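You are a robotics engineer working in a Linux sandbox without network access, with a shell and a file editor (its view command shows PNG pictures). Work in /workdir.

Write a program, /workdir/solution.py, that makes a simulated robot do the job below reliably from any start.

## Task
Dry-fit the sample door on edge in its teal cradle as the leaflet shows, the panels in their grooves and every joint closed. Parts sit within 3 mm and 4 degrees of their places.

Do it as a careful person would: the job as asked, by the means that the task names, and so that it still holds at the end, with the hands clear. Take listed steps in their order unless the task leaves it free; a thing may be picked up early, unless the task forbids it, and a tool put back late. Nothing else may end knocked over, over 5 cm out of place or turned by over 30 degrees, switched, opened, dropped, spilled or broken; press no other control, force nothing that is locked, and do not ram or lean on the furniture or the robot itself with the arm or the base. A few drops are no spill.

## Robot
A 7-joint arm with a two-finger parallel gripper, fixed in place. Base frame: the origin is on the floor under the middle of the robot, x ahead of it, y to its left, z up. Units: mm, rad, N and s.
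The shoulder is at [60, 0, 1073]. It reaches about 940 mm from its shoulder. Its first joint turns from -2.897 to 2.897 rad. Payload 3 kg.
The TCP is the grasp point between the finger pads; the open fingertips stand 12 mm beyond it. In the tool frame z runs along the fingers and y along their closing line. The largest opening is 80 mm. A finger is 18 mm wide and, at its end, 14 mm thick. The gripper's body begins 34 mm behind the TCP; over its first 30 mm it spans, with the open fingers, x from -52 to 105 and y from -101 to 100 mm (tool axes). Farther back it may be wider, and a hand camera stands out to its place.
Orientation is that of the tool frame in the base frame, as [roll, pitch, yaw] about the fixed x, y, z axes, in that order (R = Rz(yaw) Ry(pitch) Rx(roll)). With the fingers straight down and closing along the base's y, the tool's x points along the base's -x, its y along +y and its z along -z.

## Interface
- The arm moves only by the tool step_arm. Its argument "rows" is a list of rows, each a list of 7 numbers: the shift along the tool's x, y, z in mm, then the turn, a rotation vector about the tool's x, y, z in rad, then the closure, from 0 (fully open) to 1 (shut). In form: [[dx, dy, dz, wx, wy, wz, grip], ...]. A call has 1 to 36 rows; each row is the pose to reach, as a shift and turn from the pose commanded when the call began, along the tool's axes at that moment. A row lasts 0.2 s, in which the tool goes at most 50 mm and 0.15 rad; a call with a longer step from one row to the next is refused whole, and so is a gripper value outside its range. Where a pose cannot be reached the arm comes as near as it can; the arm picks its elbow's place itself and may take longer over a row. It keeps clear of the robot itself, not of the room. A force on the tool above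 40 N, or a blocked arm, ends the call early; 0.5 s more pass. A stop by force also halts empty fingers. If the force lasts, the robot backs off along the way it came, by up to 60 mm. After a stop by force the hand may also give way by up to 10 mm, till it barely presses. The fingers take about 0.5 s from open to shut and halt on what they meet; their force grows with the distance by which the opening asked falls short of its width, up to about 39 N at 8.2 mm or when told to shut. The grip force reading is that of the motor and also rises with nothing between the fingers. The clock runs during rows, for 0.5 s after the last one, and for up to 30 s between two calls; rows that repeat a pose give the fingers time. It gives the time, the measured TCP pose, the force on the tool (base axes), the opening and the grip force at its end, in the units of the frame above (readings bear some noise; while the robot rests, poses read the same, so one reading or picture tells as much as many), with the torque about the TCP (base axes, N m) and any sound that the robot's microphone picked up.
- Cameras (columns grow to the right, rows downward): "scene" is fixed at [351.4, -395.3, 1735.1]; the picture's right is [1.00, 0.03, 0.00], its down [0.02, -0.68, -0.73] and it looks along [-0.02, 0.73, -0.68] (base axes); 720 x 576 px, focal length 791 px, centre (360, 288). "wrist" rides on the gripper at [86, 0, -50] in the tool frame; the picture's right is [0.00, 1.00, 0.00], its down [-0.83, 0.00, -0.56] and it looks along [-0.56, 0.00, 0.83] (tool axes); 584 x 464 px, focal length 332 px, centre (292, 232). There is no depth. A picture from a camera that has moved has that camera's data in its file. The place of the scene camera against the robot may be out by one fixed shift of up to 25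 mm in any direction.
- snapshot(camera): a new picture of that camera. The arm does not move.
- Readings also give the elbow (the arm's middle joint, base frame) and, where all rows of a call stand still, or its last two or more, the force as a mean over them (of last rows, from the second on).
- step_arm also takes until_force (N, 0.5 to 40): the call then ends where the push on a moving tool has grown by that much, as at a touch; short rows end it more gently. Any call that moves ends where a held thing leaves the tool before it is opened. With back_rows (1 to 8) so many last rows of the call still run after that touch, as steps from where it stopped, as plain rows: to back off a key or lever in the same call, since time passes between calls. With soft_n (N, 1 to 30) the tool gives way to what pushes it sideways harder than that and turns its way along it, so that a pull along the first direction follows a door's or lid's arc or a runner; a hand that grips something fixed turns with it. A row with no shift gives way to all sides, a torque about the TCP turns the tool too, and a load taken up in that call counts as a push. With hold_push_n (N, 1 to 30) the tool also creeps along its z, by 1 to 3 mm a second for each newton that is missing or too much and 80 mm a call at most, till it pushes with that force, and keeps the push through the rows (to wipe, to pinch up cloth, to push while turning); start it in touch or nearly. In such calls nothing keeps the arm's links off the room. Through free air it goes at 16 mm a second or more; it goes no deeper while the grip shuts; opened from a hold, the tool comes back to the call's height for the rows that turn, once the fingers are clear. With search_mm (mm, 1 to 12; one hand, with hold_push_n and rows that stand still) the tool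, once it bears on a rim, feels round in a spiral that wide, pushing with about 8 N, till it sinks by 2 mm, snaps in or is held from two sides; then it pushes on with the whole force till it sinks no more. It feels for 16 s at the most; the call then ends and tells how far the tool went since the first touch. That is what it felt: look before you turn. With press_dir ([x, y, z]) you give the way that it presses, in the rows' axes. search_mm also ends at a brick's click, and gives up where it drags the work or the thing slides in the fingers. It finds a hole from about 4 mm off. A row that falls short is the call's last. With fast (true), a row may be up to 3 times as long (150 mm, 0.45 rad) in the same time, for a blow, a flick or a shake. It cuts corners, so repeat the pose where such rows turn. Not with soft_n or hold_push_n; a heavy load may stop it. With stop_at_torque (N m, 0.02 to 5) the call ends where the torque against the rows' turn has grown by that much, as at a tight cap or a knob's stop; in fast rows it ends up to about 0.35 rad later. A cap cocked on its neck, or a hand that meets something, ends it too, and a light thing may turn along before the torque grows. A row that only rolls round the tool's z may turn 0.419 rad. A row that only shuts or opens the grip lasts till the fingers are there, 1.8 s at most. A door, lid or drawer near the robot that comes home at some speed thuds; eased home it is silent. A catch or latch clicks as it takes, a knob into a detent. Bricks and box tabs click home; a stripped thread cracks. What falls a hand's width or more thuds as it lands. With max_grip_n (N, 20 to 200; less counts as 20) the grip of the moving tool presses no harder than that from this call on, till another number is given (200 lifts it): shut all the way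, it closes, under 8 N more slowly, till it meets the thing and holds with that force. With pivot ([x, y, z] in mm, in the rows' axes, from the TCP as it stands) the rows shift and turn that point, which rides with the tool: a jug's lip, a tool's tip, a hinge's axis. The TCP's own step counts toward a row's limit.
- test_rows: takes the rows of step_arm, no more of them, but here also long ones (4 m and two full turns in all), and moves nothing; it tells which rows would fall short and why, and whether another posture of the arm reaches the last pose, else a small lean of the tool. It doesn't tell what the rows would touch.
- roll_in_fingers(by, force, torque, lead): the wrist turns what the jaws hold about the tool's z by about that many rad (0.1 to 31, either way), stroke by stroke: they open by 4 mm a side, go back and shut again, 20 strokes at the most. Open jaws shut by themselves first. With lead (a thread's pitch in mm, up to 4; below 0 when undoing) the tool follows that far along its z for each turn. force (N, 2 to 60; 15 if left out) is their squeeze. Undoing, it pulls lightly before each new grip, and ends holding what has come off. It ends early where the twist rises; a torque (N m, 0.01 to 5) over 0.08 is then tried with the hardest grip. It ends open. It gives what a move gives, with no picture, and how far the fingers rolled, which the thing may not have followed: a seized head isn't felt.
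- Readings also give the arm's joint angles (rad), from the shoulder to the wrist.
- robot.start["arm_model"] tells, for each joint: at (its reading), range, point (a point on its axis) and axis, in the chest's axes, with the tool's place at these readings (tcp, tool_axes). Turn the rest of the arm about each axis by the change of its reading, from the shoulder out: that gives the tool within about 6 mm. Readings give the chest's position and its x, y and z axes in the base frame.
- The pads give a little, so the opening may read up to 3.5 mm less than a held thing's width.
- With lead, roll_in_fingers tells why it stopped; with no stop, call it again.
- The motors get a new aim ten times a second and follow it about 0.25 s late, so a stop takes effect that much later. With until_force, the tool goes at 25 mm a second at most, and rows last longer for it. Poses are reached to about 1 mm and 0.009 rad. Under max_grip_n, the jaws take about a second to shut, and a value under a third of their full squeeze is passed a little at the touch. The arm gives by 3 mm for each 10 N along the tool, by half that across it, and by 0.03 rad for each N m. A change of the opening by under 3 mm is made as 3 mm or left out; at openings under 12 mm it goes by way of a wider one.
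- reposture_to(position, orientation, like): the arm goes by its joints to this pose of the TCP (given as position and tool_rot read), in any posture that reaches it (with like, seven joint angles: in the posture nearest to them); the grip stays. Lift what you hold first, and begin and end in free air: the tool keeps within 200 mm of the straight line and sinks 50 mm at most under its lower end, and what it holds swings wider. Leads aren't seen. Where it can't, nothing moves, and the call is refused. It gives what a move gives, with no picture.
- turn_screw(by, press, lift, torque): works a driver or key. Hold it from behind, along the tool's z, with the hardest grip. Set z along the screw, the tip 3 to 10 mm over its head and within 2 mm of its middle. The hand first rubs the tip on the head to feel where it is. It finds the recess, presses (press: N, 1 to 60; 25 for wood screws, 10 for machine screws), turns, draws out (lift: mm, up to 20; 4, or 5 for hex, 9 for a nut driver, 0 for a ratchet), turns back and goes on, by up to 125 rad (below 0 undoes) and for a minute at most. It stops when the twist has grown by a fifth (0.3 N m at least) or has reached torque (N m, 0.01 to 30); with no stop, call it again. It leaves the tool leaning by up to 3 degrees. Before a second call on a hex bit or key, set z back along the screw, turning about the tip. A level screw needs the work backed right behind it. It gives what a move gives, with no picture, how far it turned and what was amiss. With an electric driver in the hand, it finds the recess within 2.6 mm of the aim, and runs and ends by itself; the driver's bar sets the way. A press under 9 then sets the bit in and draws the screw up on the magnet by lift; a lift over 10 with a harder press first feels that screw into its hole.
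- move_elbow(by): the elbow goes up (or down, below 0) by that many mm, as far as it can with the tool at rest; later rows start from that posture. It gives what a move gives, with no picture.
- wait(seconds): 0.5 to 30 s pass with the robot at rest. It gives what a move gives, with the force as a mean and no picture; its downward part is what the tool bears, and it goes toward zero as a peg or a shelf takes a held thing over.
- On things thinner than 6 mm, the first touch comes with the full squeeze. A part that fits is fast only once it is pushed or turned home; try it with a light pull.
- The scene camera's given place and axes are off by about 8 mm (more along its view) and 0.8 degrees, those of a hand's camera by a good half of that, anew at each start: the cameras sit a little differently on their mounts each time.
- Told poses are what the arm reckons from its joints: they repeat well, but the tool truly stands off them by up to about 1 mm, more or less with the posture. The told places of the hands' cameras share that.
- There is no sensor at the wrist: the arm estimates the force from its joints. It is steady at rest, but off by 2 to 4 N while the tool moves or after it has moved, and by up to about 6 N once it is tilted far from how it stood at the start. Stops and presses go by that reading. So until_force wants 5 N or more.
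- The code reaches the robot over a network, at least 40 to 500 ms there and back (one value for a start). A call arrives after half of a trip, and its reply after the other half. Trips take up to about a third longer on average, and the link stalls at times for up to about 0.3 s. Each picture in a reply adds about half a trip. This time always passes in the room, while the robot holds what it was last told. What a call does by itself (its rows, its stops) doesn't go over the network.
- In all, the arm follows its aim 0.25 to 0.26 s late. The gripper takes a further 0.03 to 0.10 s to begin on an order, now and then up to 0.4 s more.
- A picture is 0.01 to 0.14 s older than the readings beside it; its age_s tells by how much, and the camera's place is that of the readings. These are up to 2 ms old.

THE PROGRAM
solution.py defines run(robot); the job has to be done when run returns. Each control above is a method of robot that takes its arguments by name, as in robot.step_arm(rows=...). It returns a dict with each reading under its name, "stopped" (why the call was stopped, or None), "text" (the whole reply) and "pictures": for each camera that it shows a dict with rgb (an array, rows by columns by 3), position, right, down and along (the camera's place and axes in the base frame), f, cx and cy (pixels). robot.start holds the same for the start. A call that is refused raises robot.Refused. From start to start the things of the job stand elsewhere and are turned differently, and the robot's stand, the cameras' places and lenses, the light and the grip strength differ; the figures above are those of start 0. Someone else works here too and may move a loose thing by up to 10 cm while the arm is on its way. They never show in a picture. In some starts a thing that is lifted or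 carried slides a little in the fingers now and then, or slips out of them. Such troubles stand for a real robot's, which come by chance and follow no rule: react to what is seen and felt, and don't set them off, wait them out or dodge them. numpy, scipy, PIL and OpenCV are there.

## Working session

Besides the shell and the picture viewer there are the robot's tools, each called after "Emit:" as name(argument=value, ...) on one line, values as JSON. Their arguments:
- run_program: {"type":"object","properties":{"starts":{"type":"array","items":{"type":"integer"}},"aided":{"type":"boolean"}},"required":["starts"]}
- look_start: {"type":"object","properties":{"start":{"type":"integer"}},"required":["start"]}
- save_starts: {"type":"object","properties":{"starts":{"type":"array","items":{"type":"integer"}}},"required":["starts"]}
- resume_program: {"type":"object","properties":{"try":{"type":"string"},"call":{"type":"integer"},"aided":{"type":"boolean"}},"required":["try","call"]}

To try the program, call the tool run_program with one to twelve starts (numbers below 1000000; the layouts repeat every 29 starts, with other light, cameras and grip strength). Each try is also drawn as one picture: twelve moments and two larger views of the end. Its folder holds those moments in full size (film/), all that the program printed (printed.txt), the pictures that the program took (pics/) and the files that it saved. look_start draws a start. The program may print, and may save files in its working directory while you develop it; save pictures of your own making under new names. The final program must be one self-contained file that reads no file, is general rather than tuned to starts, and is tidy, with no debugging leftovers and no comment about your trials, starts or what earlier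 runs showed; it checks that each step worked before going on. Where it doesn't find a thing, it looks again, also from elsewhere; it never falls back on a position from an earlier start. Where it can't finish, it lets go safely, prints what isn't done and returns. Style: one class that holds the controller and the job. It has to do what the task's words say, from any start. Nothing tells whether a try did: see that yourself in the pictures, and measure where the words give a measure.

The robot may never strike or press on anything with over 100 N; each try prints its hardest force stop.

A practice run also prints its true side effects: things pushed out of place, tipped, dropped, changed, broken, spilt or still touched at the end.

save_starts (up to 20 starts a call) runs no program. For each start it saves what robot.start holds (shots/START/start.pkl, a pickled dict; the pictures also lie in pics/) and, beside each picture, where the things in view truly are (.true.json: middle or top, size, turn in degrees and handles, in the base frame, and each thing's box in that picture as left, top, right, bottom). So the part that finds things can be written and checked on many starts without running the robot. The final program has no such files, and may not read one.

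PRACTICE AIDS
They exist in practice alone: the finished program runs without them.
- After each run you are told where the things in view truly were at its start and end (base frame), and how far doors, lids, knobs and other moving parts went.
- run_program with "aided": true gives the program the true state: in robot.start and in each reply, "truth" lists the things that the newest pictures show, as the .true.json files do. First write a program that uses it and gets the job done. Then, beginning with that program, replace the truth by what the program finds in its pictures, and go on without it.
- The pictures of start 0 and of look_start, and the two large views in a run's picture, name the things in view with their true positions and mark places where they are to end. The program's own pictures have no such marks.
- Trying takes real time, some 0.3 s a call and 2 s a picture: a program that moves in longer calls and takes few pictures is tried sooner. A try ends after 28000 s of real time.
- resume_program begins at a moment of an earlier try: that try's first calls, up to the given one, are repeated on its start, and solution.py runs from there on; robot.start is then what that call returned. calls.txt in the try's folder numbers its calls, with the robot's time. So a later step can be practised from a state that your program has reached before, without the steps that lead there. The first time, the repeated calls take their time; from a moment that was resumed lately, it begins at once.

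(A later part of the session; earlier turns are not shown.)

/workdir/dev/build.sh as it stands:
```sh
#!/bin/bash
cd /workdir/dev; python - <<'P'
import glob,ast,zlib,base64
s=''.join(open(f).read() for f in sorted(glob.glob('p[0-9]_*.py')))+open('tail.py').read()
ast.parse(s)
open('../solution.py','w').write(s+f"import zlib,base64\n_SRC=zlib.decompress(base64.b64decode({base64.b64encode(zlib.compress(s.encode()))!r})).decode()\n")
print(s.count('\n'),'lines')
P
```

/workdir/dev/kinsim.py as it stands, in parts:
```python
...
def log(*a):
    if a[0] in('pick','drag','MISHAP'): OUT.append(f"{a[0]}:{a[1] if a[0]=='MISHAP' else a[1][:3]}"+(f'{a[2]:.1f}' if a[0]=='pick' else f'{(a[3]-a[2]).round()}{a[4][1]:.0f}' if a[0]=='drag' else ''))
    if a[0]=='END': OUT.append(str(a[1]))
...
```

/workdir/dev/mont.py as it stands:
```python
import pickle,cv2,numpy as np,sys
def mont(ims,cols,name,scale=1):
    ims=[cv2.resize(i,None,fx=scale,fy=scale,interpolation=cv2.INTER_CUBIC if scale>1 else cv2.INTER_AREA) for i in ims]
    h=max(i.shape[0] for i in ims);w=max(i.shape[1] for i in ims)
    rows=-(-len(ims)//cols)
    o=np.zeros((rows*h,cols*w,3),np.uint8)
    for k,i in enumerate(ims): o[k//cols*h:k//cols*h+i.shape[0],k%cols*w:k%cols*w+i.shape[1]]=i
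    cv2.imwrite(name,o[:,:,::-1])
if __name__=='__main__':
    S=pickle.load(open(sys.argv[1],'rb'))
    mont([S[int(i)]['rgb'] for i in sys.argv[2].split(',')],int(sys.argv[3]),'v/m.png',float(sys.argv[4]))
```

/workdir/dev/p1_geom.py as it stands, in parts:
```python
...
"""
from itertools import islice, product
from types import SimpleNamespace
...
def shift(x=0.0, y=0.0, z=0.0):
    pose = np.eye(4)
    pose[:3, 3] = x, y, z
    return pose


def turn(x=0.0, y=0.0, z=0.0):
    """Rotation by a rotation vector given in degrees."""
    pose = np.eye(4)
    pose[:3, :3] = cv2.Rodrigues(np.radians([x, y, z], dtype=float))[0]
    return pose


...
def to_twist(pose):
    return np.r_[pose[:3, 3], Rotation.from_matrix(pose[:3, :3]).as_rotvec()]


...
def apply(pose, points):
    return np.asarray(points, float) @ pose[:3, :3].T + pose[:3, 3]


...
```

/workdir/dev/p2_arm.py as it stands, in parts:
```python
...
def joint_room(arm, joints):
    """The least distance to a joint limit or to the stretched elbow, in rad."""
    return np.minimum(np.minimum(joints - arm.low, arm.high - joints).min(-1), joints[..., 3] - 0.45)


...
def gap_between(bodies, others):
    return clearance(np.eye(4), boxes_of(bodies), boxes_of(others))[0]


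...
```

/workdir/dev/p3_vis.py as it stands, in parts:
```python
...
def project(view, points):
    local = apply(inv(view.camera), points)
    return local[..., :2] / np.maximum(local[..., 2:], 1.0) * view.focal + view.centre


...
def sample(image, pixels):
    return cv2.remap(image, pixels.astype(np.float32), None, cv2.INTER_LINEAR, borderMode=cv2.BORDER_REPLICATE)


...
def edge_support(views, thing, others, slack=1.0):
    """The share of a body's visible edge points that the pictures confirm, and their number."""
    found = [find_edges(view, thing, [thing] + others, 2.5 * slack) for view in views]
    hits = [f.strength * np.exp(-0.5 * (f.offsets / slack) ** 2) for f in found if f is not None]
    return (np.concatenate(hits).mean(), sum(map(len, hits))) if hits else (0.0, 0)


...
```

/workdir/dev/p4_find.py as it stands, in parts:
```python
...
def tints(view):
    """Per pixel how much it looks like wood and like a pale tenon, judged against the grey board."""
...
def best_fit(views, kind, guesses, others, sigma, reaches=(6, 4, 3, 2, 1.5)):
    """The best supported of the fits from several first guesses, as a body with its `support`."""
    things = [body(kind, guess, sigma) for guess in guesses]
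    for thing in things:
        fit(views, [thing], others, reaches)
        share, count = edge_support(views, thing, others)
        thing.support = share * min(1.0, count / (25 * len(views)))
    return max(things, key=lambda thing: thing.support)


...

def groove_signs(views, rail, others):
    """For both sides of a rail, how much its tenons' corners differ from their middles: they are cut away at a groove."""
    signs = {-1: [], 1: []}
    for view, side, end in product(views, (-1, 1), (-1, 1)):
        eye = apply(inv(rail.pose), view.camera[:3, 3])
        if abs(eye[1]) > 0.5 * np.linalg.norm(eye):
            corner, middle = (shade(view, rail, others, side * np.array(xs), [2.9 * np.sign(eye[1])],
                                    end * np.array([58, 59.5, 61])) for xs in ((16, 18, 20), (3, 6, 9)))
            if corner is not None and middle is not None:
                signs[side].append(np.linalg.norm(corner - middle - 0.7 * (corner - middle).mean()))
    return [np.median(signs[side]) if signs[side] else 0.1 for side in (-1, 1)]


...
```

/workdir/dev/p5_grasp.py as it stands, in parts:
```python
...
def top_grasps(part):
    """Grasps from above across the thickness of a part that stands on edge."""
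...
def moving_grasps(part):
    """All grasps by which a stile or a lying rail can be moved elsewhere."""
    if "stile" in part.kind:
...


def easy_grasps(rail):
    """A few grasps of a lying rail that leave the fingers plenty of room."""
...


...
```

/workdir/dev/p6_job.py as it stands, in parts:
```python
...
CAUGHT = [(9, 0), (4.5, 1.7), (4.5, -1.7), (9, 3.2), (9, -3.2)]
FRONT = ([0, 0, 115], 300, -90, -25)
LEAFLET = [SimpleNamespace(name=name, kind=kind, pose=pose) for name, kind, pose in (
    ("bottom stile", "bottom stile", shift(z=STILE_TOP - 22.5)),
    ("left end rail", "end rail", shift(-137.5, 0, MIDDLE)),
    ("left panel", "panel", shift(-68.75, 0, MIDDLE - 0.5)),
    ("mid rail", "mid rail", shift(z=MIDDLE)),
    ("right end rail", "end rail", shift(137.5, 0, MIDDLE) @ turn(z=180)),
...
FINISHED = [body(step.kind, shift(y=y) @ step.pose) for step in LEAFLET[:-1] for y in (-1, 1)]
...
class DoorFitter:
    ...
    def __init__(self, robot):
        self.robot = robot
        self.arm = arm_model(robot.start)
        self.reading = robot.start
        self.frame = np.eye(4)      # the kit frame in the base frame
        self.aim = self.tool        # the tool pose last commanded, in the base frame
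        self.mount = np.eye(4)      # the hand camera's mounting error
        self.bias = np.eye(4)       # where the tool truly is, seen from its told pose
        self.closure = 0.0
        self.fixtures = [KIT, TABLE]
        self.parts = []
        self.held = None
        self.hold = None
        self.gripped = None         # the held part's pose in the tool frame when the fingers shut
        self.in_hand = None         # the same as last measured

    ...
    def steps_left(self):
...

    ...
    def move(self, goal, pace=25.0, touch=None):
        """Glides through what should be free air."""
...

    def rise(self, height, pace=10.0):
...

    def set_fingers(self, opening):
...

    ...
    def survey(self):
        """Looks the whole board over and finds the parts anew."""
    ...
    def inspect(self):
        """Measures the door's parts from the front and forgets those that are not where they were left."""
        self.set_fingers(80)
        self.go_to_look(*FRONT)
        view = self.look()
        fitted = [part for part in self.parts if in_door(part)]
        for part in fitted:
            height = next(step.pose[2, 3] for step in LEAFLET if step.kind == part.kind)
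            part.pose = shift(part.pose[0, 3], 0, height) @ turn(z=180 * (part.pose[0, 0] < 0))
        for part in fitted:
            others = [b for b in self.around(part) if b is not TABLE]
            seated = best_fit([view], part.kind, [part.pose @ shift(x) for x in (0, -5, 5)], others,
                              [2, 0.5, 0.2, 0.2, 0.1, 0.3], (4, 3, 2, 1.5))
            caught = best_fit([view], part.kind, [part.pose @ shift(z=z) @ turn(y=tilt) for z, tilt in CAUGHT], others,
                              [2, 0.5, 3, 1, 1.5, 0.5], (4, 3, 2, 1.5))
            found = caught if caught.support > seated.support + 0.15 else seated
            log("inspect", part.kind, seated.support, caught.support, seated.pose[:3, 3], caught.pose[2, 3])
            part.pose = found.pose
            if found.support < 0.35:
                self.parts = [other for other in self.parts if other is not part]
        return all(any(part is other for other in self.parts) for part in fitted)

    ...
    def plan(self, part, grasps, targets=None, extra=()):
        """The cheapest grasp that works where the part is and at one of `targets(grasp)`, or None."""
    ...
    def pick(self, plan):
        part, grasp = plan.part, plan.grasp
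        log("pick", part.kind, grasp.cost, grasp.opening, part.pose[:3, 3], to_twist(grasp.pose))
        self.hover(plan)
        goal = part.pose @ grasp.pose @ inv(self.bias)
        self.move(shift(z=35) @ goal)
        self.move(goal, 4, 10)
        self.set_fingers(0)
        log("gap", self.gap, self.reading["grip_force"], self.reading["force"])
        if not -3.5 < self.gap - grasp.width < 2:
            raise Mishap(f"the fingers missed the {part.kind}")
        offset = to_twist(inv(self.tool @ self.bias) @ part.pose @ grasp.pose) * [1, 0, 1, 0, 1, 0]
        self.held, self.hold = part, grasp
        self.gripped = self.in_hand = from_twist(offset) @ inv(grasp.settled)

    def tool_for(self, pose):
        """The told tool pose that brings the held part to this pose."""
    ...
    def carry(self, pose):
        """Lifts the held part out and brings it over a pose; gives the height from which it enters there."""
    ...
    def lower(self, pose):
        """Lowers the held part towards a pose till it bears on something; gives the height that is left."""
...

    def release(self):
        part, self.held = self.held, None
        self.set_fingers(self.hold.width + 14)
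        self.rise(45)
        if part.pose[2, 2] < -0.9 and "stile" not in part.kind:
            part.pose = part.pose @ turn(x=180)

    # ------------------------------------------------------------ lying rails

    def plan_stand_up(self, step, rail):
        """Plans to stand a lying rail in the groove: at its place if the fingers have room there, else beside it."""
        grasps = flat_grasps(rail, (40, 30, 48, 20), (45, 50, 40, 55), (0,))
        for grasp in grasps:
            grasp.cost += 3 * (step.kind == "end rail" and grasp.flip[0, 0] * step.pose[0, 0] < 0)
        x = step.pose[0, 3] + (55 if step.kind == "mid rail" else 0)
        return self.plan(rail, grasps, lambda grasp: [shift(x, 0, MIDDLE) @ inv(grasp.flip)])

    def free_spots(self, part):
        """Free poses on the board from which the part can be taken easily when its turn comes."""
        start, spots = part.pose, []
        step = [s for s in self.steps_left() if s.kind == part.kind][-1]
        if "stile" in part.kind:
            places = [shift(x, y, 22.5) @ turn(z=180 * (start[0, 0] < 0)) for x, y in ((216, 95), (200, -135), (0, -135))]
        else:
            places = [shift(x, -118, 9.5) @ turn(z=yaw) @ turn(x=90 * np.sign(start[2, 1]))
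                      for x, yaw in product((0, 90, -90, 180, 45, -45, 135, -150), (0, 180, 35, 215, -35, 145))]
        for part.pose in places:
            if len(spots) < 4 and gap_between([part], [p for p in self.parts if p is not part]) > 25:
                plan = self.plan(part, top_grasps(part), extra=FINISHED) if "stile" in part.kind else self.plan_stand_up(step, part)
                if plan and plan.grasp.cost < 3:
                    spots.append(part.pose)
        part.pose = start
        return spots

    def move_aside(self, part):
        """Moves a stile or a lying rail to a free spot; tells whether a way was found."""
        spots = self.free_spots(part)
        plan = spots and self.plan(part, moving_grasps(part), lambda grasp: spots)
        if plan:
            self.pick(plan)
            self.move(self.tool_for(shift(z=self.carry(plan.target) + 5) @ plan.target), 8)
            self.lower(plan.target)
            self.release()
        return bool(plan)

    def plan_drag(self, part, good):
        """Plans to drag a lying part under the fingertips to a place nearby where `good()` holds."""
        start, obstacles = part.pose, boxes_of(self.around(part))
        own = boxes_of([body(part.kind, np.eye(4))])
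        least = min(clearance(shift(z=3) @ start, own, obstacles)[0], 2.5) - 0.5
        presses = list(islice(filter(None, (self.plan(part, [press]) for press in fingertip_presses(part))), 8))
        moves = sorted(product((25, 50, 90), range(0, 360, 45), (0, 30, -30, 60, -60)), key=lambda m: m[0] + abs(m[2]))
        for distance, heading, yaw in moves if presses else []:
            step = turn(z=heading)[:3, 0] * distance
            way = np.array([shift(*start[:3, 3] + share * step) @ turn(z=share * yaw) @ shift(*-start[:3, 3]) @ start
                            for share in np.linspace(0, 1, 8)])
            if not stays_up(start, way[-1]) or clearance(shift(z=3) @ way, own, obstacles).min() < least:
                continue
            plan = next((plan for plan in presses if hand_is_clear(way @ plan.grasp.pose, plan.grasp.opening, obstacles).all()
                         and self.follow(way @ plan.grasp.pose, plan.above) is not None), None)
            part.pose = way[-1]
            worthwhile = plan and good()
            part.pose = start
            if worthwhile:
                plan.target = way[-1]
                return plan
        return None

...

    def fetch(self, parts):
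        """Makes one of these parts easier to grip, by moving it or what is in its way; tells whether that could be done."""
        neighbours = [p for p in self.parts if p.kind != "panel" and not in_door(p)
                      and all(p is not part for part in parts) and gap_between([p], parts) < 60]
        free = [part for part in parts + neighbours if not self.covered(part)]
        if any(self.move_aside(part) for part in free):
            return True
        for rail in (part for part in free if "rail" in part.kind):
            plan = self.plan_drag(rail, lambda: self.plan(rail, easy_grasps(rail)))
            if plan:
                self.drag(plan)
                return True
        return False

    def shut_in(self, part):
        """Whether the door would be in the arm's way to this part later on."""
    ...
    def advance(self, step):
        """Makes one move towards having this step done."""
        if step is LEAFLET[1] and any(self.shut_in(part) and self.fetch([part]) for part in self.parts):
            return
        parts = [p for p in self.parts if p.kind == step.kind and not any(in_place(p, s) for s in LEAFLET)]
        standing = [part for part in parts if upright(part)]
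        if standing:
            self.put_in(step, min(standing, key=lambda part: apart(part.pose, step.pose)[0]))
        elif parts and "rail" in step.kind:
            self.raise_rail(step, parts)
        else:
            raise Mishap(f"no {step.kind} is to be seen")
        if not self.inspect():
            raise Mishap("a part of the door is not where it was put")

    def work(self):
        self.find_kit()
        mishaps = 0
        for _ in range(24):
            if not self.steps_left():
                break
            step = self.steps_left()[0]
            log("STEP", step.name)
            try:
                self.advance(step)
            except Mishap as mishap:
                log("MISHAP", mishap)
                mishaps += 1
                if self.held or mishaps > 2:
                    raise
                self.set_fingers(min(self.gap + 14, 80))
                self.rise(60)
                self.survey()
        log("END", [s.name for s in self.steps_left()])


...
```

View /workdir/runs/013_start0/film.png

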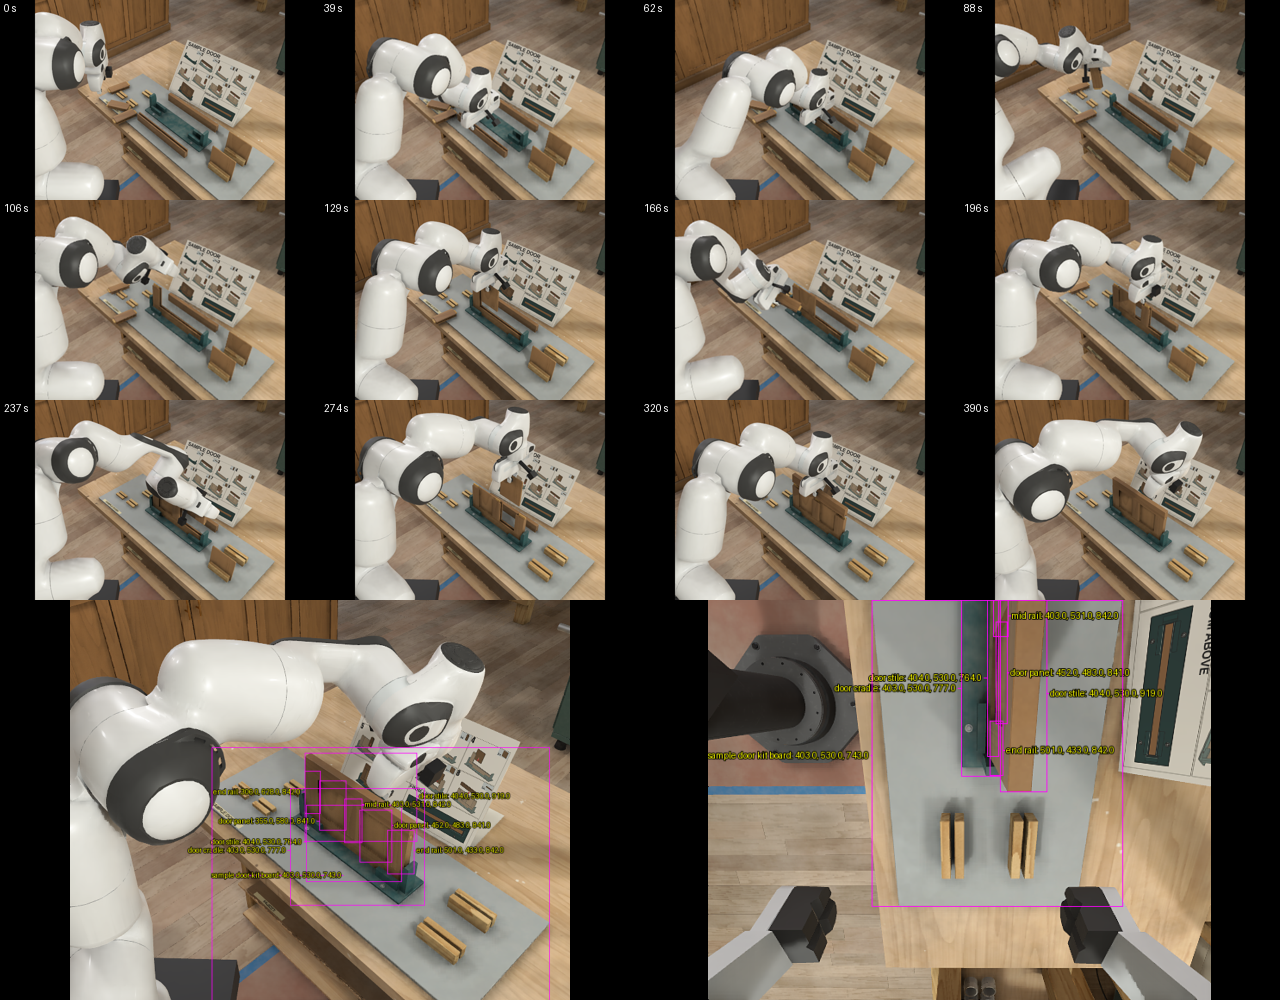

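```bash
cd /workdir/runs/013_start0 && tail -62 log.txt; cat ../../dev/ov.py ../../dev/replay.py ../../dev/lib.py ../../dev/tr.py
```

```text
143 inspect bottom stile 0.76 0.58 [0.1 0.09 32.5] 34.2
143 inspect end rail 0.58 0.51 [-137.5 0.16 110.1] 112
143 inspect mid rail 0.67 0.57 [0.62 -0.03 110] 114.4
143 inspect end rail 0.61 0.47 [137.9 -0.14 109.9] 113.9
143 STEP right panel
143 pick panel 0 28 [310.6 -60 64.1] [0 0 50.5 180 0 0]
145 refit panel 0.77 [-0.62 0.01 0.29 -0.33 0.05 -0.16] [310 -60 64.4]
149 gap 6 39.1 [-0.2 0.4 -2.3]
154 refit panel 0.68 [0.38 -0.43 0.13 -0.31 -0.13 0.02] [69.6 -0.78 280.8]
157 refit panel 0.7 [0.46 -0.72 0.14 -0.35 -0.03 -0.1] [68.3 -0.19 247.5]
160 lower [-0.21 0.9 1.3] [1.5 -2.4 0.1] True
165 inspect panel 0.73 0.54 [67.5 -0.18 109.4] 110.8
165 inspect panel 0.73 0.5 [-68.6 0.18 109.6] 113.3
165 inspect bottom stile 0.67 0.56 [0.18 0.16 32.5] 34.4
165 inspect end rail 0.6 0.45 [-137.4 0.14 110.1] 114.6
165 inspect mid rail 0.67 0.62 [-0.28 0.08 110] 112.1
165 inspect end rail 0.6 0.46 [137.2 0.05 110] 119.7
165 STEP top stile
165 pick top stile 2 41 [0.15 110.5 21.5] [0 0 13.5 172 0 0]
168 refit top stile 0.79 [-0.85 -0.37 0.2 0.01 0.23 -0.03] [-0.71 110.2 21.7]
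172 gap 19 39.2 [0.2 -1.5 -0.6]
178 refit top stile 0.71 [0 0.22 0.27 -0.01 -1.4 0.04] [0.78 0.55 238.8]
181 refit top stile 0.65 [0 -0.28 0.38 0.09 -1.7 0.08] [-0.76 -0.5 205.8]
183 lower [-0.38 0.87 -1.1] [0.8 -1.1 0.1] True
188 inspect panel 0 0 [67.5 0 109.5] 118.5
188 inspect panel 0 0 [-68.6 0 109.5] 118.5
188 inspect top stile 0.72 0.45 [1.4 0.08 187.4] 190.6
188 inspect bottom stile 0.52 0.54 [0.37 0.22 32.6] 33.3
188 inspect end rail 0.45 0.49 [-137.3 -0.02 110] 118.7
188 inspect mid rail 0.69 0.69 [-0.26 -0.12 110] 110.2
188 inspect end rail 0.52 0.56 [137.4 -0.08 110] 110.7
188 MISHAP a part of the door is not where it was put
191 inspect top stile 0.72 0.39 [1.4 0.04 187.4] 190.7
191 inspect bottom stile 0.56 0.52 [0.29 0.16 32.6] 33.3
191 inspect end rail 0.46 0.48 [-137.3 -0.04 110] 118.8
191 inspect mid rail 0.65 0.64 [-0.28 -0.05 110] 110.9
191 inspect end rail 0.54 0.58 [137.4 -0.09 110] 111
201 survey [top[1 0 187]0.83 bot[0 0 33]0.76 end[-137 -0 110]0.71 mid[-0 -0 110]0.76 end[137 -0 110]0.73]
201 STEP left panel
201 MISHAP no panel is to be seen
204 inspect top stile 0.74 0.38 [1.4 0.19 187.4] 190.7
204 inspect bottom stile 0.55 0.56 [0.21 0.13 32.5] 33
204 inspect end rail 0.46 0.46 [-137.3 -0.05 110] 113.3
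204 inspect mid rail 0.69 0.69 [-0.34 -0.19 110] 110
204 inspect end rail 0.52 0.58 [137.3 -0.1 110] 110.6
214 survey [top[1 0 187]0.83 bot[0 0 33]0.76 end[-137 -0 110]0.71 mid[-0 -0 110]0.76 end[137 -0 110]0.73]
214 STEP left panel
214 MISHAP no panel is to be seen
214 Traceback (most recent call last):
  File "solution.py", line 1316, in run
    try: _run(rec)
         ~~~~^^^^^
  File "solution.py", line 1278, in run
    DoorFitter(robot).work()
    ~~~~~~~~~~~~~~~~~~~~~~^^
  File "solution.py", line 1265, in work
    self.advance(step)
    ~~~~~~~~~~~~^^^^^^
  File "solution.py", line 1252, in advance
    raise Mishap(f"no {step.kind} is to be seen")
<run_path>.Mishap: no panel is to be seen

# overlay of beliefs right after given snapshot calls: ov.py RUN ids [new] 
from replay import *
def overlays(run,ids,new=False,sc=1.5,rot=False):
    G={'VERBOSE':False}; exec(compile(source(run,new),'sol','exec'),G)
    out=[]; last={}
    look=G['DoorFitter'].look
    def l(self,*a,**k):
        v=look(self,*a,**k); last[r.i]=v; return v
    G['DoorFitter'].look=l
    class R2(Replay):
        def __getattr__(s,name):
            c=Replay.__getattr__(s,name)
            def call(**k):
                if s.i in ids and s.i in last:
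                    im=draw(G,last.pop(s.i),f.parts,[G['KIT']],sc); out.append(np.ascontiguousarray(im[::-1,::-1]) if rot else im)
                return c(**k)
            return call
    r=R2(run,max(ids)); r.G=G; f=G['DoorFitter'](r)
    try: f.work()
    except Stop: pass
    except Exception as e: print('exc',e)
    for i in ids:
        if i in last: out.append(draw(G,last.pop(i),f.parts,[G['KIT']],sc))
    return out
if __name__=='__main__':
    ids=[int(x) for x in sys.argv[2].split(',')]
    mont(overlays(sys.argv[1],ids,'new' in sys.argv,1.5,'rot' in sys.argv),min(len(ids),2) if len(ids)<5 else 3,'/workdir/v/m.png',1 if len(ids)<5 else 0.75)
import sys,os,glob,pickle
os.environ.setdefault('OMP_NUM_THREADS','1')
import numpy as np,cv2
sys.path.insert(0,'/workdir/dev')
from mont import mont
np.set_printoptions(suppress=True,linewidth=200,precision=2)
class Stop(BaseException): pass
def rundir(n):
    return sorted(glob.glob(f'/workdir/runs/{n}*'))[0]
def source(run,new):
    if new: return ''.join(open(f).read() for f in sorted(glob.glob('/workdir/dev/p[0-9]_*.py')))+open('/workdir/dev/tail.py').read()
    return pickle.load(open(rundir(run)+'/rec.pkl','rb'))['source']
def decode(c):
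    c=dict(c)
    if c.get('pictures'): c['pictures']={n:dict(p,rgb=cv2.imdecode(p['rgb'],1)) for n,p in c['pictures'].items()}
    return c
class Replay:
    class Refused(Exception): pass
    def __init__(s,run,upto):
        R=pickle.load(open(rundir(run)+'/rec.pkl','rb')); s.start=R['start']; s.calls=R['calls']; s.i=0; s.upto=upto
    def __getattr__(s,name):
        def call(**k):
            if s.i>=min(s.upto,len(s.calls)): raise Stop()
            n,k0,r=s.calls[s.i]
            if n!=name: print('diverged at',s.i+1,n,name); raise Stop()
            s.i+=1; s.G['_N'][0]=s.i
            if isinstance(r,str): raise s.Refused(r)
            return decode(r)
        return call
def replay(run,upto=10**6,new=True,verbose=False):
    G={'VERBOSE':verbose}; exec(compile(source(run,new),'sol','exec'),G)
    r=Replay(run,upto); r.G=G; f=G['DoorFitter'](r)
    try: f.work()
    except Stop: pass
    return G,f,r
def pics(run,ids,cols=3,scale=1):
    R=pickle.load(open(rundir(run)+'/rec.pkl','rb'))['calls']
    mont([list(decode(R[i-1][2])['pictures'].values())[0]['rgb'] for i in ids],cols,'/workdir/v/m.png',scale)
def view_at(G,f,r,i):
    j=i-1
    while 'position' not in r.calls[j][2] or isinstance(r.calls[j][2],str): j-=1
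    f.reading=r.calls[j][2]
    return G['make_view'](decode(r.calls[i-1][2])['pictures']['wrist'],f.frame,f.tool,f.gap,f.mount)
def draw(G,view,things,others=[],sc=1,col=(255,0,255)):
    im=cv2.resize(view.image.clip(0,255).astype(np.uint8),None,fx=sc,fy=sc,interpolation=cv2.INTER_CUBIC)
    for t in things:
        P=G['apply'](t.pose,G['SHAPES'][t.kind].points);u=G['project'](view,P)[~G['hidden'](view,P,things+others)]
        for a in u[G['in_frame'](view,u)]: cv2.circle(im,tuple(np.round(((a+.5)*sc-.5)*8).astype(int)),7,col,-1,cv2.LINE_AA,3)
    return im
if __name__=='__main__':
    if sys.argv[1]=='pics': pics(sys.argv[2],[int(x) for x in sys.argv[3].split(',')],int(sys.argv[4]),float(sys.argv[5]))
    else: replay(sys.argv[1],int(sys.argv[2]) if len(sys.argv)>2 else 10**6,len(sys.argv)>3,True)
import sys,os,time,glob
os.environ.setdefault('OMP_NUM_THREADS','1')
sys.path.insert(0,'/workdir/dev')
for f in sorted(glob.glob('/workdir/dev/p[0-9]_*.py')): exec(compile(open(f).read(),f,'exec'))
from data import *
np.set_printoptions(suppress=True,linewidth=200,precision=2)
def draw(view,things,others=[],sc=1,col=(255,0,255)):
    im=cv2.resize(view.image.clip(0,255).astype(np.uint8),None,fx=sc,fy=sc,interpolation=cv2.INTER_CUBIC)
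    for t in things:
        P=apply(t.pose,SHAPES[t.kind].points);u=project(view,P)[~hidden(view,P,things+others)]
        for a in u[in_frame(view,u)]: cv2.circle(im,tuple(np.round(((a+.5)*sc-.5)*8).astype(int)),6,col,-1,cv2.LINE_AA,3)
    return im
KIT=body('kit',np.eye(4),FIXED)
def calib(D):
    V=[make_view(x,np.eye(4),x['tool']) for x in D['shots'][:5]]
    m=mount_from_pads(V)
    V=[make_view(x,np.eye(4),x['tool'],80,m) for x in D['shots'][:5]]
    sc,k=find_cradle(V[0],[60,0],732)
    kit=body('kit',k,[20,20,10,.01,.01,3])
    fit(V[:1],[kit],[],[10,7,5,3]);fit(V,[kit],[],[12,9,6])
    fit(V,[kit],[],[6,5,4,3,2,1.5,1.5],True,True)
    W=[make_view(x,kit.pose,inv(kit.pose)@x['tool'],80,V[0].mount) for x in D['shots']]
    for w in W: fit([w],[body('kit',np.eye(4),FIXED)],[],[5,3,2,1.5],True)
    return kit.pose,W
def truth(D,kit):
    out=[]
    for x in D['truth']:
        if x['name'] in('door stile','end rail','mid rail','door panel'):
            out.append((x['name'],apply(inv(kit),x['centre']),(x['yaw']-np.degrees(np.arctan2(kit[1,0],kit[0,0]))+180)%360-180,x['tilt']))
    return out
def cviews(s):
    D=load(s); c=pickle.load(open(f'/workdir/dev/cache/c{s}.pkl','rb')); k=c['kit']
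    W=[make_view(x,k,inv(k)@x['tool'],80,c['mount']) for x in D['shots']]
    for w,e in zip(W,c['err']): w.error=e; w.camera=w.told@e@w.mount
    return D,k,W
from replay import *
import re
from scipy.spatial.transform import Rotation
run=sys.argv[1]; a=int(sys.argv[2]); b=int(sys.argv[3])
R=pickle.load(open(rundir(run)+'/rec.pkl','rb'))
def things(r):
    t=r.get('truth'); return (t['things'] if isinstance(t,dict) else t) or []
c=[x for call in R['calls'] if not isinstance(call[2],str) for x in things(call[2]) if x['name']=='door cradle'][0]
A=Rotation.from_euler('z',c['yaw'],degrees=True).as_matrix(); O=np.array([*c['centre'][:2],732])
k=lambda p:(np.array(p)-O)@A
for i in range(a,min(b,len(R['calls']))+1):
    n,kw,r=R['calls'][i-1]
    if isinstance(r,str): print(i,n,'REFUSED',r[:100]); continue
    if n=='snapshot':
        print(i,kw['camera'],' '.join(f"{x['name'].replace('door ','')[:3]}{k(x['centre']).round(1)}{(x['yaw']-c['yaw']+180)%360-180:.0f}/{x['tilt']}" for x in things(r) if re.search('stile|rail|panel',x['name']) and (len(sys.argv)>4 or abs(k(x['centre'])[1])<30 or k(x['centre'])[2]>80)))
    else:
        print(i,n[:4],k(r['position']).round(1),'F',(np.array(r['force'])@A).round(1),'T',(np.array(r['torque'])@A),r['finger_gap'],(r['stopped'] or '')[:50],r.get('sound',''), np.round(kw['rows'][-1],1)[:3] if 'rows' in kw else '')
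```

```bash
cd /workdir/dev && cat t9.py t17.py && python t9.py 11 26 9 7
```

```text
from lib import *
LY=pickle.load(open('cache/layouts.pkl','rb'))
def top(B,sh=None,label='',extra=[]):
    im=np.full((520,760,3),255,np.uint8)
    f=lambda p:np.c_[(p[:,0]+520)*1.1,(240-p[:,1])*1.1].astype(np.int32)
    for b in sorted(B,key=lambda b:b.pose[2,3]):
        for c in SHAPES[b.kind].corners:
            P=apply(b.pose,c); col={'kit':(200,200,200) if P[:,2].max()<1 else (90,150,150) if P[:,2].max()<50 else (0,60,60),'mid rail':(200,80,80),'end rail':(200,150,80),'leaflet':(230,230,160)}.get(b.kind,(120,90,60))
            h=cv2.convexHull(f(P)); cv2.fillConvexPoly(im,h,col); cv2.polylines(im,[h],True,(0,0,0),1)
    if sh is not None:
        for r in (750,800,850): cv2.circle(im,tuple(f(sh[None])[0].tolist()),int(r*1.1),(0,0,255),1)
    cv2.putText(im,label,(10,30),0,1,(0,0,0),2)
    return im
if __name__=='__main__':
    ims=[]
    for s in map(int,sys.argv[1:]):
        kit,B,L,arm,q0=LY[s]; sh=apply(inv(kit),arm.points[0])
        ims.append(top([KIT,L]+B,sh,str(s)))
        print(s,sh,[round(np.linalg.norm((b.pose[:3,3]-sh)[:2])) for b in B if 'rail' in b.kind])
    mont(ims,3,'../v/m.png',0.8)
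    print(arm.low,arm.high)
from kinsim import *
class S2(Sim):
    def find_way(s,a,b):
        try: return super().find_way(a,b)
        except Mishap:
            print('from',a,'to',b)
            tools,points,_=forward(s.arm,np.linspace(a,b,8)); tools=inv(s.frame)@tools; obs=boxes_of(s.around(s.held))
            print(tools[:,:3,3].round().tolist())
            print('   held',clearance(tools@s.in_hand,boxes_of([body(s.held.kind,np.eye(4))]),obs).round(),'hand',clearance(tools,HAND,obs).round(),'link',link_clearance(apply(inv(s.frame),points),obs).round())
            raise
    def shut_in(s,p):
        if p.kind=='top stile':
            pl=s.plan(p,moving_grasps(p),extra=FINISHED); print('top',pl and (pl.grasp.cost,to_twist(pl.grasp.pose)), s.free_spots(p))
        return super().shut_in(p)
for lay in map(int,sys.argv[1:]):
    print('==',lay)
    try: S2(lay).work()
    except (Mishap,KeyboardInterrupt): pass
11 [ 140.  -500.   341.1] [671, 595, 376]
26 [  40.  -650.   341.1] [597, 622, 855]
9 [ 189.88 -600.2   340.9 ] [803, 682, 510]
7 [ 239.88 -550.1   341.  ] [853, 659, 454]
[-2.86 -1.73 -2.86  0.1  -2.86 -0.58 -3.65] [2.86 1.73 2.86 3.04 2.86 3.12 2.08]
```

View /workdir/v/m.png

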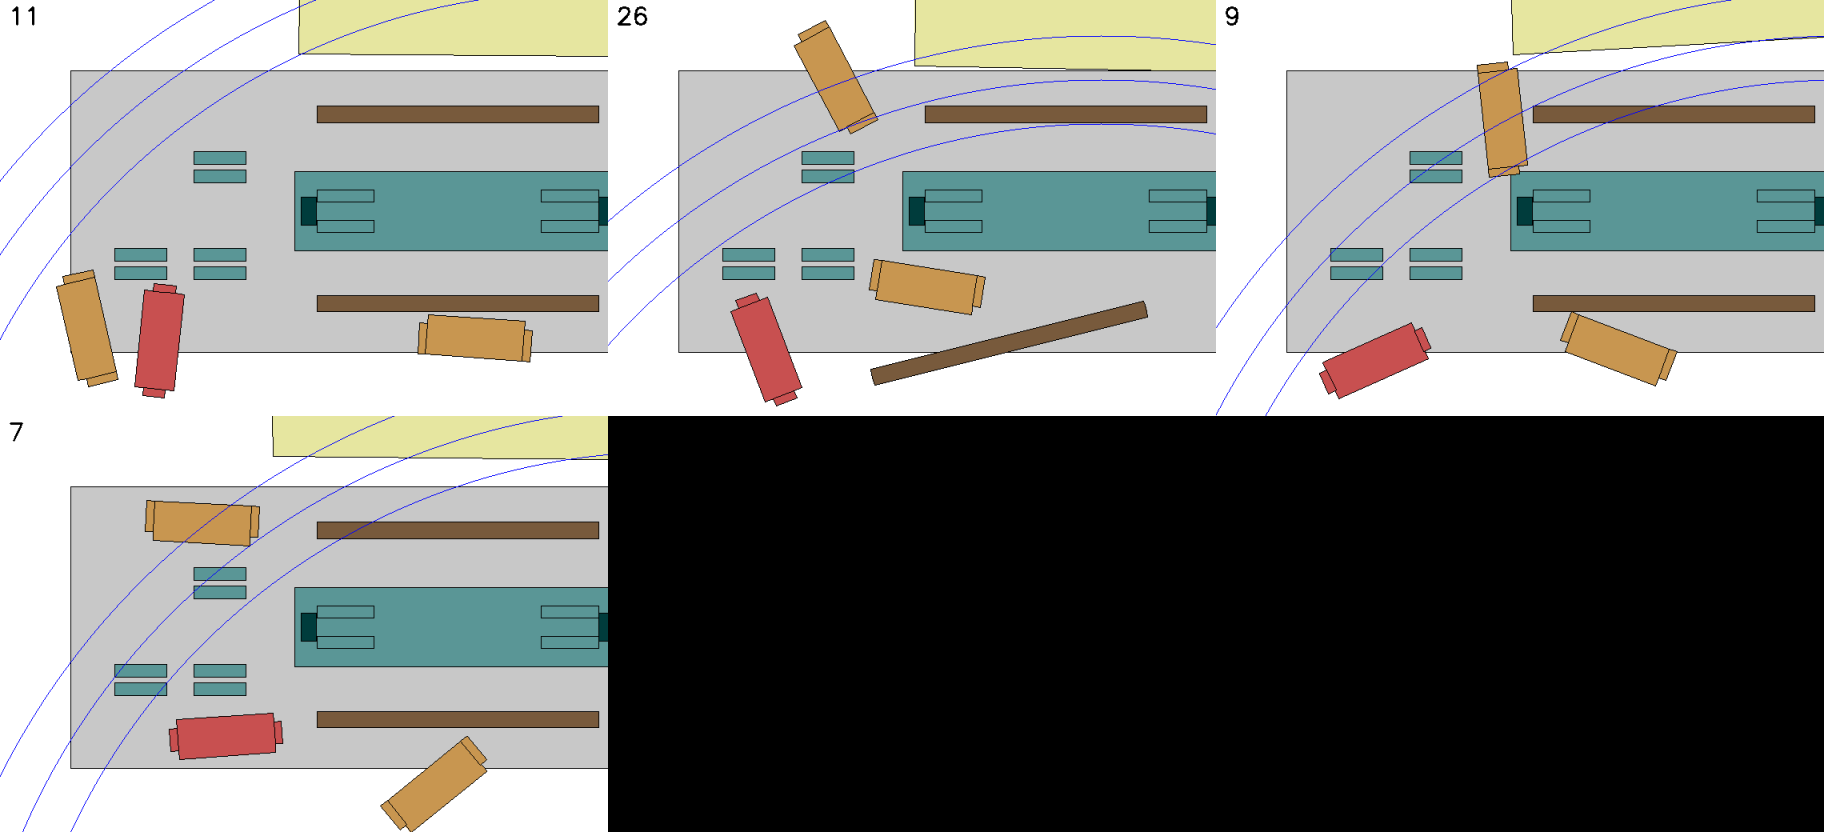

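```bash
cd /workdir/dev && python - <<'P'
s=open('p6_job.py').read()
def rep(a,b):
    global s
    assert s.count(a)==1,(s.count(a),a)
    s=s.replace(a,b)
rep('''            places = [shift(x, y, 22.5) @ turn(z=180 * (start[0, 0] < 0)) for x, y in ((216, 95), (200, -135), (0, -135))]
''','''            places = [shift(x, y, 22.5) @ turn(z=180 * (start[0, 0] < 0)) for x, y in STILE_SPOTS]
''')
rep('''for x, yaw in product((0, 90, -90, 180, 45, -45, 135, -150), (0, 180, 35, 215, -35, 145))]''',
    '''for x, yaw in product(RAIL_SPOTS, (0, 180, 35, 215, -35, 145))]''')
rep('''FRONT = (''','''STILE_SPOTS = [(216, 95), (-230, 105), (200, -135), (-200, -135), (0, -135), (260, -135), (-260, -135)]
RAIL_SPOTS = [0, 90, -90, 180, 45, -45, 135, -150, 250, -210, 320, -280]
FRONT = (''')
rep('''    def fetch(self, parts):
''','''    def fetch(self, parts, extra=()):
''')
rep('''            plan = self.plan_drag(rail, lambda: self.plan(rail, easy_grasps(rail)))
''','''            plan = self.plan_drag(rail, lambda: self.plan(rail, easy_grasps(rail), extra=extra))
''')
rep('''        for distance, heading, yaw in moves if presses else []:''','''        for distance, heading, yaw in moves if presses and not good() else []:''')
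rep('''self.shut_in(part) and self.fetch([part])''','''self.shut_in(part) and self.fetch([part], FINISHED)''')
rep('''            log("inspect", part.kind''','''            if seated.count < 20:
                found, seated.support = seated, woodiness(view, part)
            log("inspect", part.kind''')
rep('''        self.held, self.hold = part, grasp
''','''        self.held, self.hold, self.origin = part, grasp, part.pose
''')
rep('''        self.hold = None
''','''        self.hold = None
        self.origin = None          # where the held part was taken from
''')
rep('''                if self.held or mishaps > 2:
                    raise
                self.set_fingers(min(self.gap + 14, 80))
                self.rise(60)
                self.survey()
''','''                if mishaps > 3:
                    raise
                if self.held:
                    self.set_down(self.origin)
                else:
                    self.set_fingers(min(self.gap + 14, 80))
                    self.rise(60)
                self.survey()
''')
rep('''            self.move(self.tool_for(shift(z=self.carry(plan.target) + 5) @ plan.target), 8)
            self.lower(plan.target)
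            self.release()
        return bool(plan)
''','''            self.set_down(plan.target)
        return bool(plan)
''')
rep('''    # ------------------------------------------------------------ lying rails
''','''    def set_down(self, pose):
        self.move(self.tool_for(shift(z=self.carry(pose) + 5) @ pose), 8)
        self.lower(pose)
        self.release()

    # ------------------------------------------------------------ lying rails
''')
open('p6_job.py','w').write(s)
s=open('p4_find.py').read()
rep('''        share, count = edge_support(views, thing, others)
        thing.support = share * min(1.0, count / (25 * len(views)))
''','''        share, thing.count = edge_support(views, thing, others)
        thing.support = share * min(1.0, thing.count / (25 * len(views)))
''')
rep('''def groove_signs(''','''def woodiness(view, panel):
    """How much of a panel's face shows as wood."""
    points = apply(panel.pose, list(product(range(-30, 31, 10), [0], range(-40, 41, 10))))
    return sample(tints(view)[..., 0], project(view, points)[None]).mean()


def groove_signs(''')
open('p4_find.py','w').write(s)
P
(python kinsim.py 26 7 9 > k1.txt &  python kinsim.py 11 6 20 24 1 8 > k2.txt; wait); cat k1.txt k2.txt
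```

```text
26 86 28 bot0.0 top4.4 end5.3 end0.0 pan0.0 mid0.0 mid0.0 MISHAP:no end rail can be gripped MISHAP:no end rail can be gripped MISHAP:no end rail can be gripped MISHAP:no end rail can be gripped FAIL
7 90 23 bot0.0 end0.8 pan0.0 mid3.3 mid0.0 MISHAP:no end rail can be gripped MISHAP:no end rail can be gripped MISHAP:no end rail can be gripped MISHAP:no end rail can be gripped FAIL
9 25 45 bot0.0 top0.0 end0.5 end3.7 pan0.0 mid0.5 mid0.0 end0.8 pan0.0 top0.0 []
11 8 43 bot0.0 top0.0 end0.8 pan0.0 mid1.3 mid0.0 end2.8 pan0.0 top0.0 []
6 32 45 bot0.0 top0.0 drag:end[18. 18.  0.]30 end4.0 end0.0 pan0.0 mid0.8 mid0.0 end1.3 pan0.0 top0.0 []
20 23 45 bot3.5 top0.0 end9.3 end3.8 end0.0 pan0.0 mid4.7 mid0.0 end0.8 pan0.0 top0.0 []
24 37 48 bot0.0 top0.0 mid0.0 end3.3 pan0.0 mid0.8 mid0.0 end4.3 end0.8 pan0.0 top0.0 []
1 16 44 bot0.0 top0.0 end3.3 pan0.0 mid0.8 mid0.0 end2.3 end0.8 pan0.0 top0.0 []
8 18 58 bot0.0 top1.4 end0.5 end3.8 end0.0 pan0.0 mid0.8 mid0.0 end1.5 end0.8 pan0.0 top0.0 []
```

```bash
cd /workdir/dev && cat > t18.py <<'P'
from kinsim import *
class S2(Sim):
    def advance(s,step):
        if step is LEAFLET[1]:
            for p in s.parts:
                if 'rail' in p.kind and p.pose[1,3]>60:
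                    print(p.kind,p.pose[:3,3],'shut',s.shut_in(p))
                    G=moving_grasps(p); t=time.time()
                    ok=[g for g in G[::5] if s.plan(p,[g])]
                    print(len(G),len(ok),time.time()-t,[ (g.cost,g.opening) for g in sorted(ok,key=lambda g:g.cost)[:6]])
                    for g in easy_grasps(p):
                        pl=s.plan(p,[g])
                        if pl: print('easy',g.cost,(p.pose@g.pose)[:3,2:].T, joint_room(s.arm,pl.above))
                    sp=s.free_spots(p); print([to_twist(x).round(1) for x in sp])
                    raise KeyboardInterrupt
        return super().advance(step)
for lay in map(int,sys.argv[1:]):
    print('==',lay)
    try: S2(lay).work()
    except (Mishap,KeyboardInterrupt): pass
P
python t18.py 7 26
```

```text
== 7
end rail [-290.   118.     9.5] shut True
4212 3 2.5701847076416016 [(3.8333333333333335, 60), (5.333333333333333, 53), (7.666666666666667, 53)]
[array([  90. , -118. ,    9.5,    1.6,    0. ,    0. ]), array([  90. , -118. ,    9.5,    1.5,    0.5,    0.5]), array([ -90. , -118. ,    9.5,    1.5,   -0.5,   -0.5]), array([ 180. , -118. ,    9.5,    1.6,    0. ,    0. ])]
== 26
end rail [-263.   150.     9.5] shut True
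4212 5 3.1699585914611816 [(2.8333333333333335, 72), (3.666666666666667, 60), (3.8333333333333335, 60), (4.666666666666667, 72), (5.666666666666667, 53)]
[array([   0. , -118. ,    9.5,    1.6,    0. ,    0. ]), array([   0. , -118. ,    9.5,    1.5,    0.5,    0.5]), array([   0. , -118. ,    9.5,    1.5,   -0.5,   -0.5]), array([  90. , -118. ,    9.5,    1.6,    0. ,    0. ])]
```

```bash
cd /workdir/dev && python - <<'P'
s=open('p6_job.py').read()
def rep(a,b):
    global s
    assert s.count(a)==1,(s.count(a),a)
    s=s.replace(a,b)
rep('def fetch(self, parts, extra=()):','def fetch(self, parts):')
rep('easy_grasps(rail), extra=extra))','easy_grasps(rail)))')
rep('self.fetch([part], FINISHED)','self.fetch([part])')
a=s.index('    def free_spots'); b=s.index('    def plan_drag')
s=s[:a]+'''    def handy(self, part, pose):
        """Whether a part that is put down like this can be taken easily when its turn comes."""
        start, part.pose = part.pose, pose
        if gap_between([part], [other for other in self.parts if other is not part]) < 25:
            plan = None
        elif "stile" in part.kind:
            plan = self.plan(part, top_grasps(part), extra=FINISHED)
        else:
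            plan = self.plan_stand_up([step for step in self.steps_left() if step.kind == part.kind][-1], part)
        part.pose = start
        return plan is not None and plan.grasp.cost < 5

    def move_aside(self, part):
        """Moves a stile or a lying rail to a free spot; tells whether a way was found."""
        if "stile" in part.kind:
            spots = [shift(x, y, 22.5) @ turn(z=180 * (part.pose[0, 0] < 0)) for x, y in STILE_SPOTS]
        else:
            spots = [shift(x, -118, 9.5) @ turn(z=yaw) @ turn(x=90 * np.sign(part.pose[2, 1]))
                     for x, yaw in product(RAIL_SPOTS, (0, 180, 35, 215, -35, 145))]
        handy = cache(lambda i: self.handy(part, spots[i]))
        plan = self.plan(part, moving_grasps(part), lambda grasp: (spot for i, spot in enumerate(spots) if handy(i)))
        if plan:
            self.pick(plan)
            self.set_down(plan.target)
        return bool(plan)

'''+s[b:]
open('p6_job.py','w').write(s)
s=open('p1_geom.py').read()
rep('from itertools','from functools import cache\nfrom itertools')
open('p1_geom.py','w').write(s)
P
(python kinsim.py 26 7 9 > k1.txt &  python kinsim.py 11 6 20 24 1 8 > k2.txt; wait); cat k1.txt k2.txt
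```

```text
26 64 48 bot0.0 top4.4 drag:end[-18. -18.   0.]30 end5.3 drag:end[-50.   0.   0.]0 SHORT end0.0 pan0.0 mid0.0 mid0.0 end6.8 end0.0 pan0.0 top0.0 []
7 15 45 bot0.0 end3.8 end0.8 pan0.0 mid3.3 mid0.0 end2.2 pan0.0 top2.0 []
9 23 45 bot0.0 top0.0 end0.5 end3.7 pan0.0 mid0.5 mid0.0 end0.8 pan0.0 top0.0 []
11 8 43 bot0.0 top0.0 end0.8 pan0.0 mid1.3 mid0.0 end2.8 pan0.0 top0.0 []
6 31 45 bot0.0 top0.0 drag:end[18. 18.  0.]30 end4.0 end0.0 pan0.0 mid0.8 mid0.0 end1.3 pan0.0 top0.0 []
20 20 45 bot3.5 top0.0 end9.3 end3.8 end0.0 pan0.0 mid4.7 mid0.0 end0.8 pan0.0 top0.0 []
24 33 48 bot0.0 top0.0 mid0.0 end3.3 pan0.0 mid0.8 mid0.0 end4.3 end0.8 pan0.0 top0.0 []
1 14 44 bot0.0 top0.0 end3.3 pan0.0 mid0.8 mid0.0 end2.3 end0.8 pan0.0 top0.0 []
8 17 58 bot0.0 top1.4 end0.5 end3.8 end0.0 pan0.0 mid0.8 mid0.0 end1.5 end0.8 pan0.0 top0.0 []
```

```bash
cd /workdir/dev && ./build.sh
```

```text
1339 lines
```

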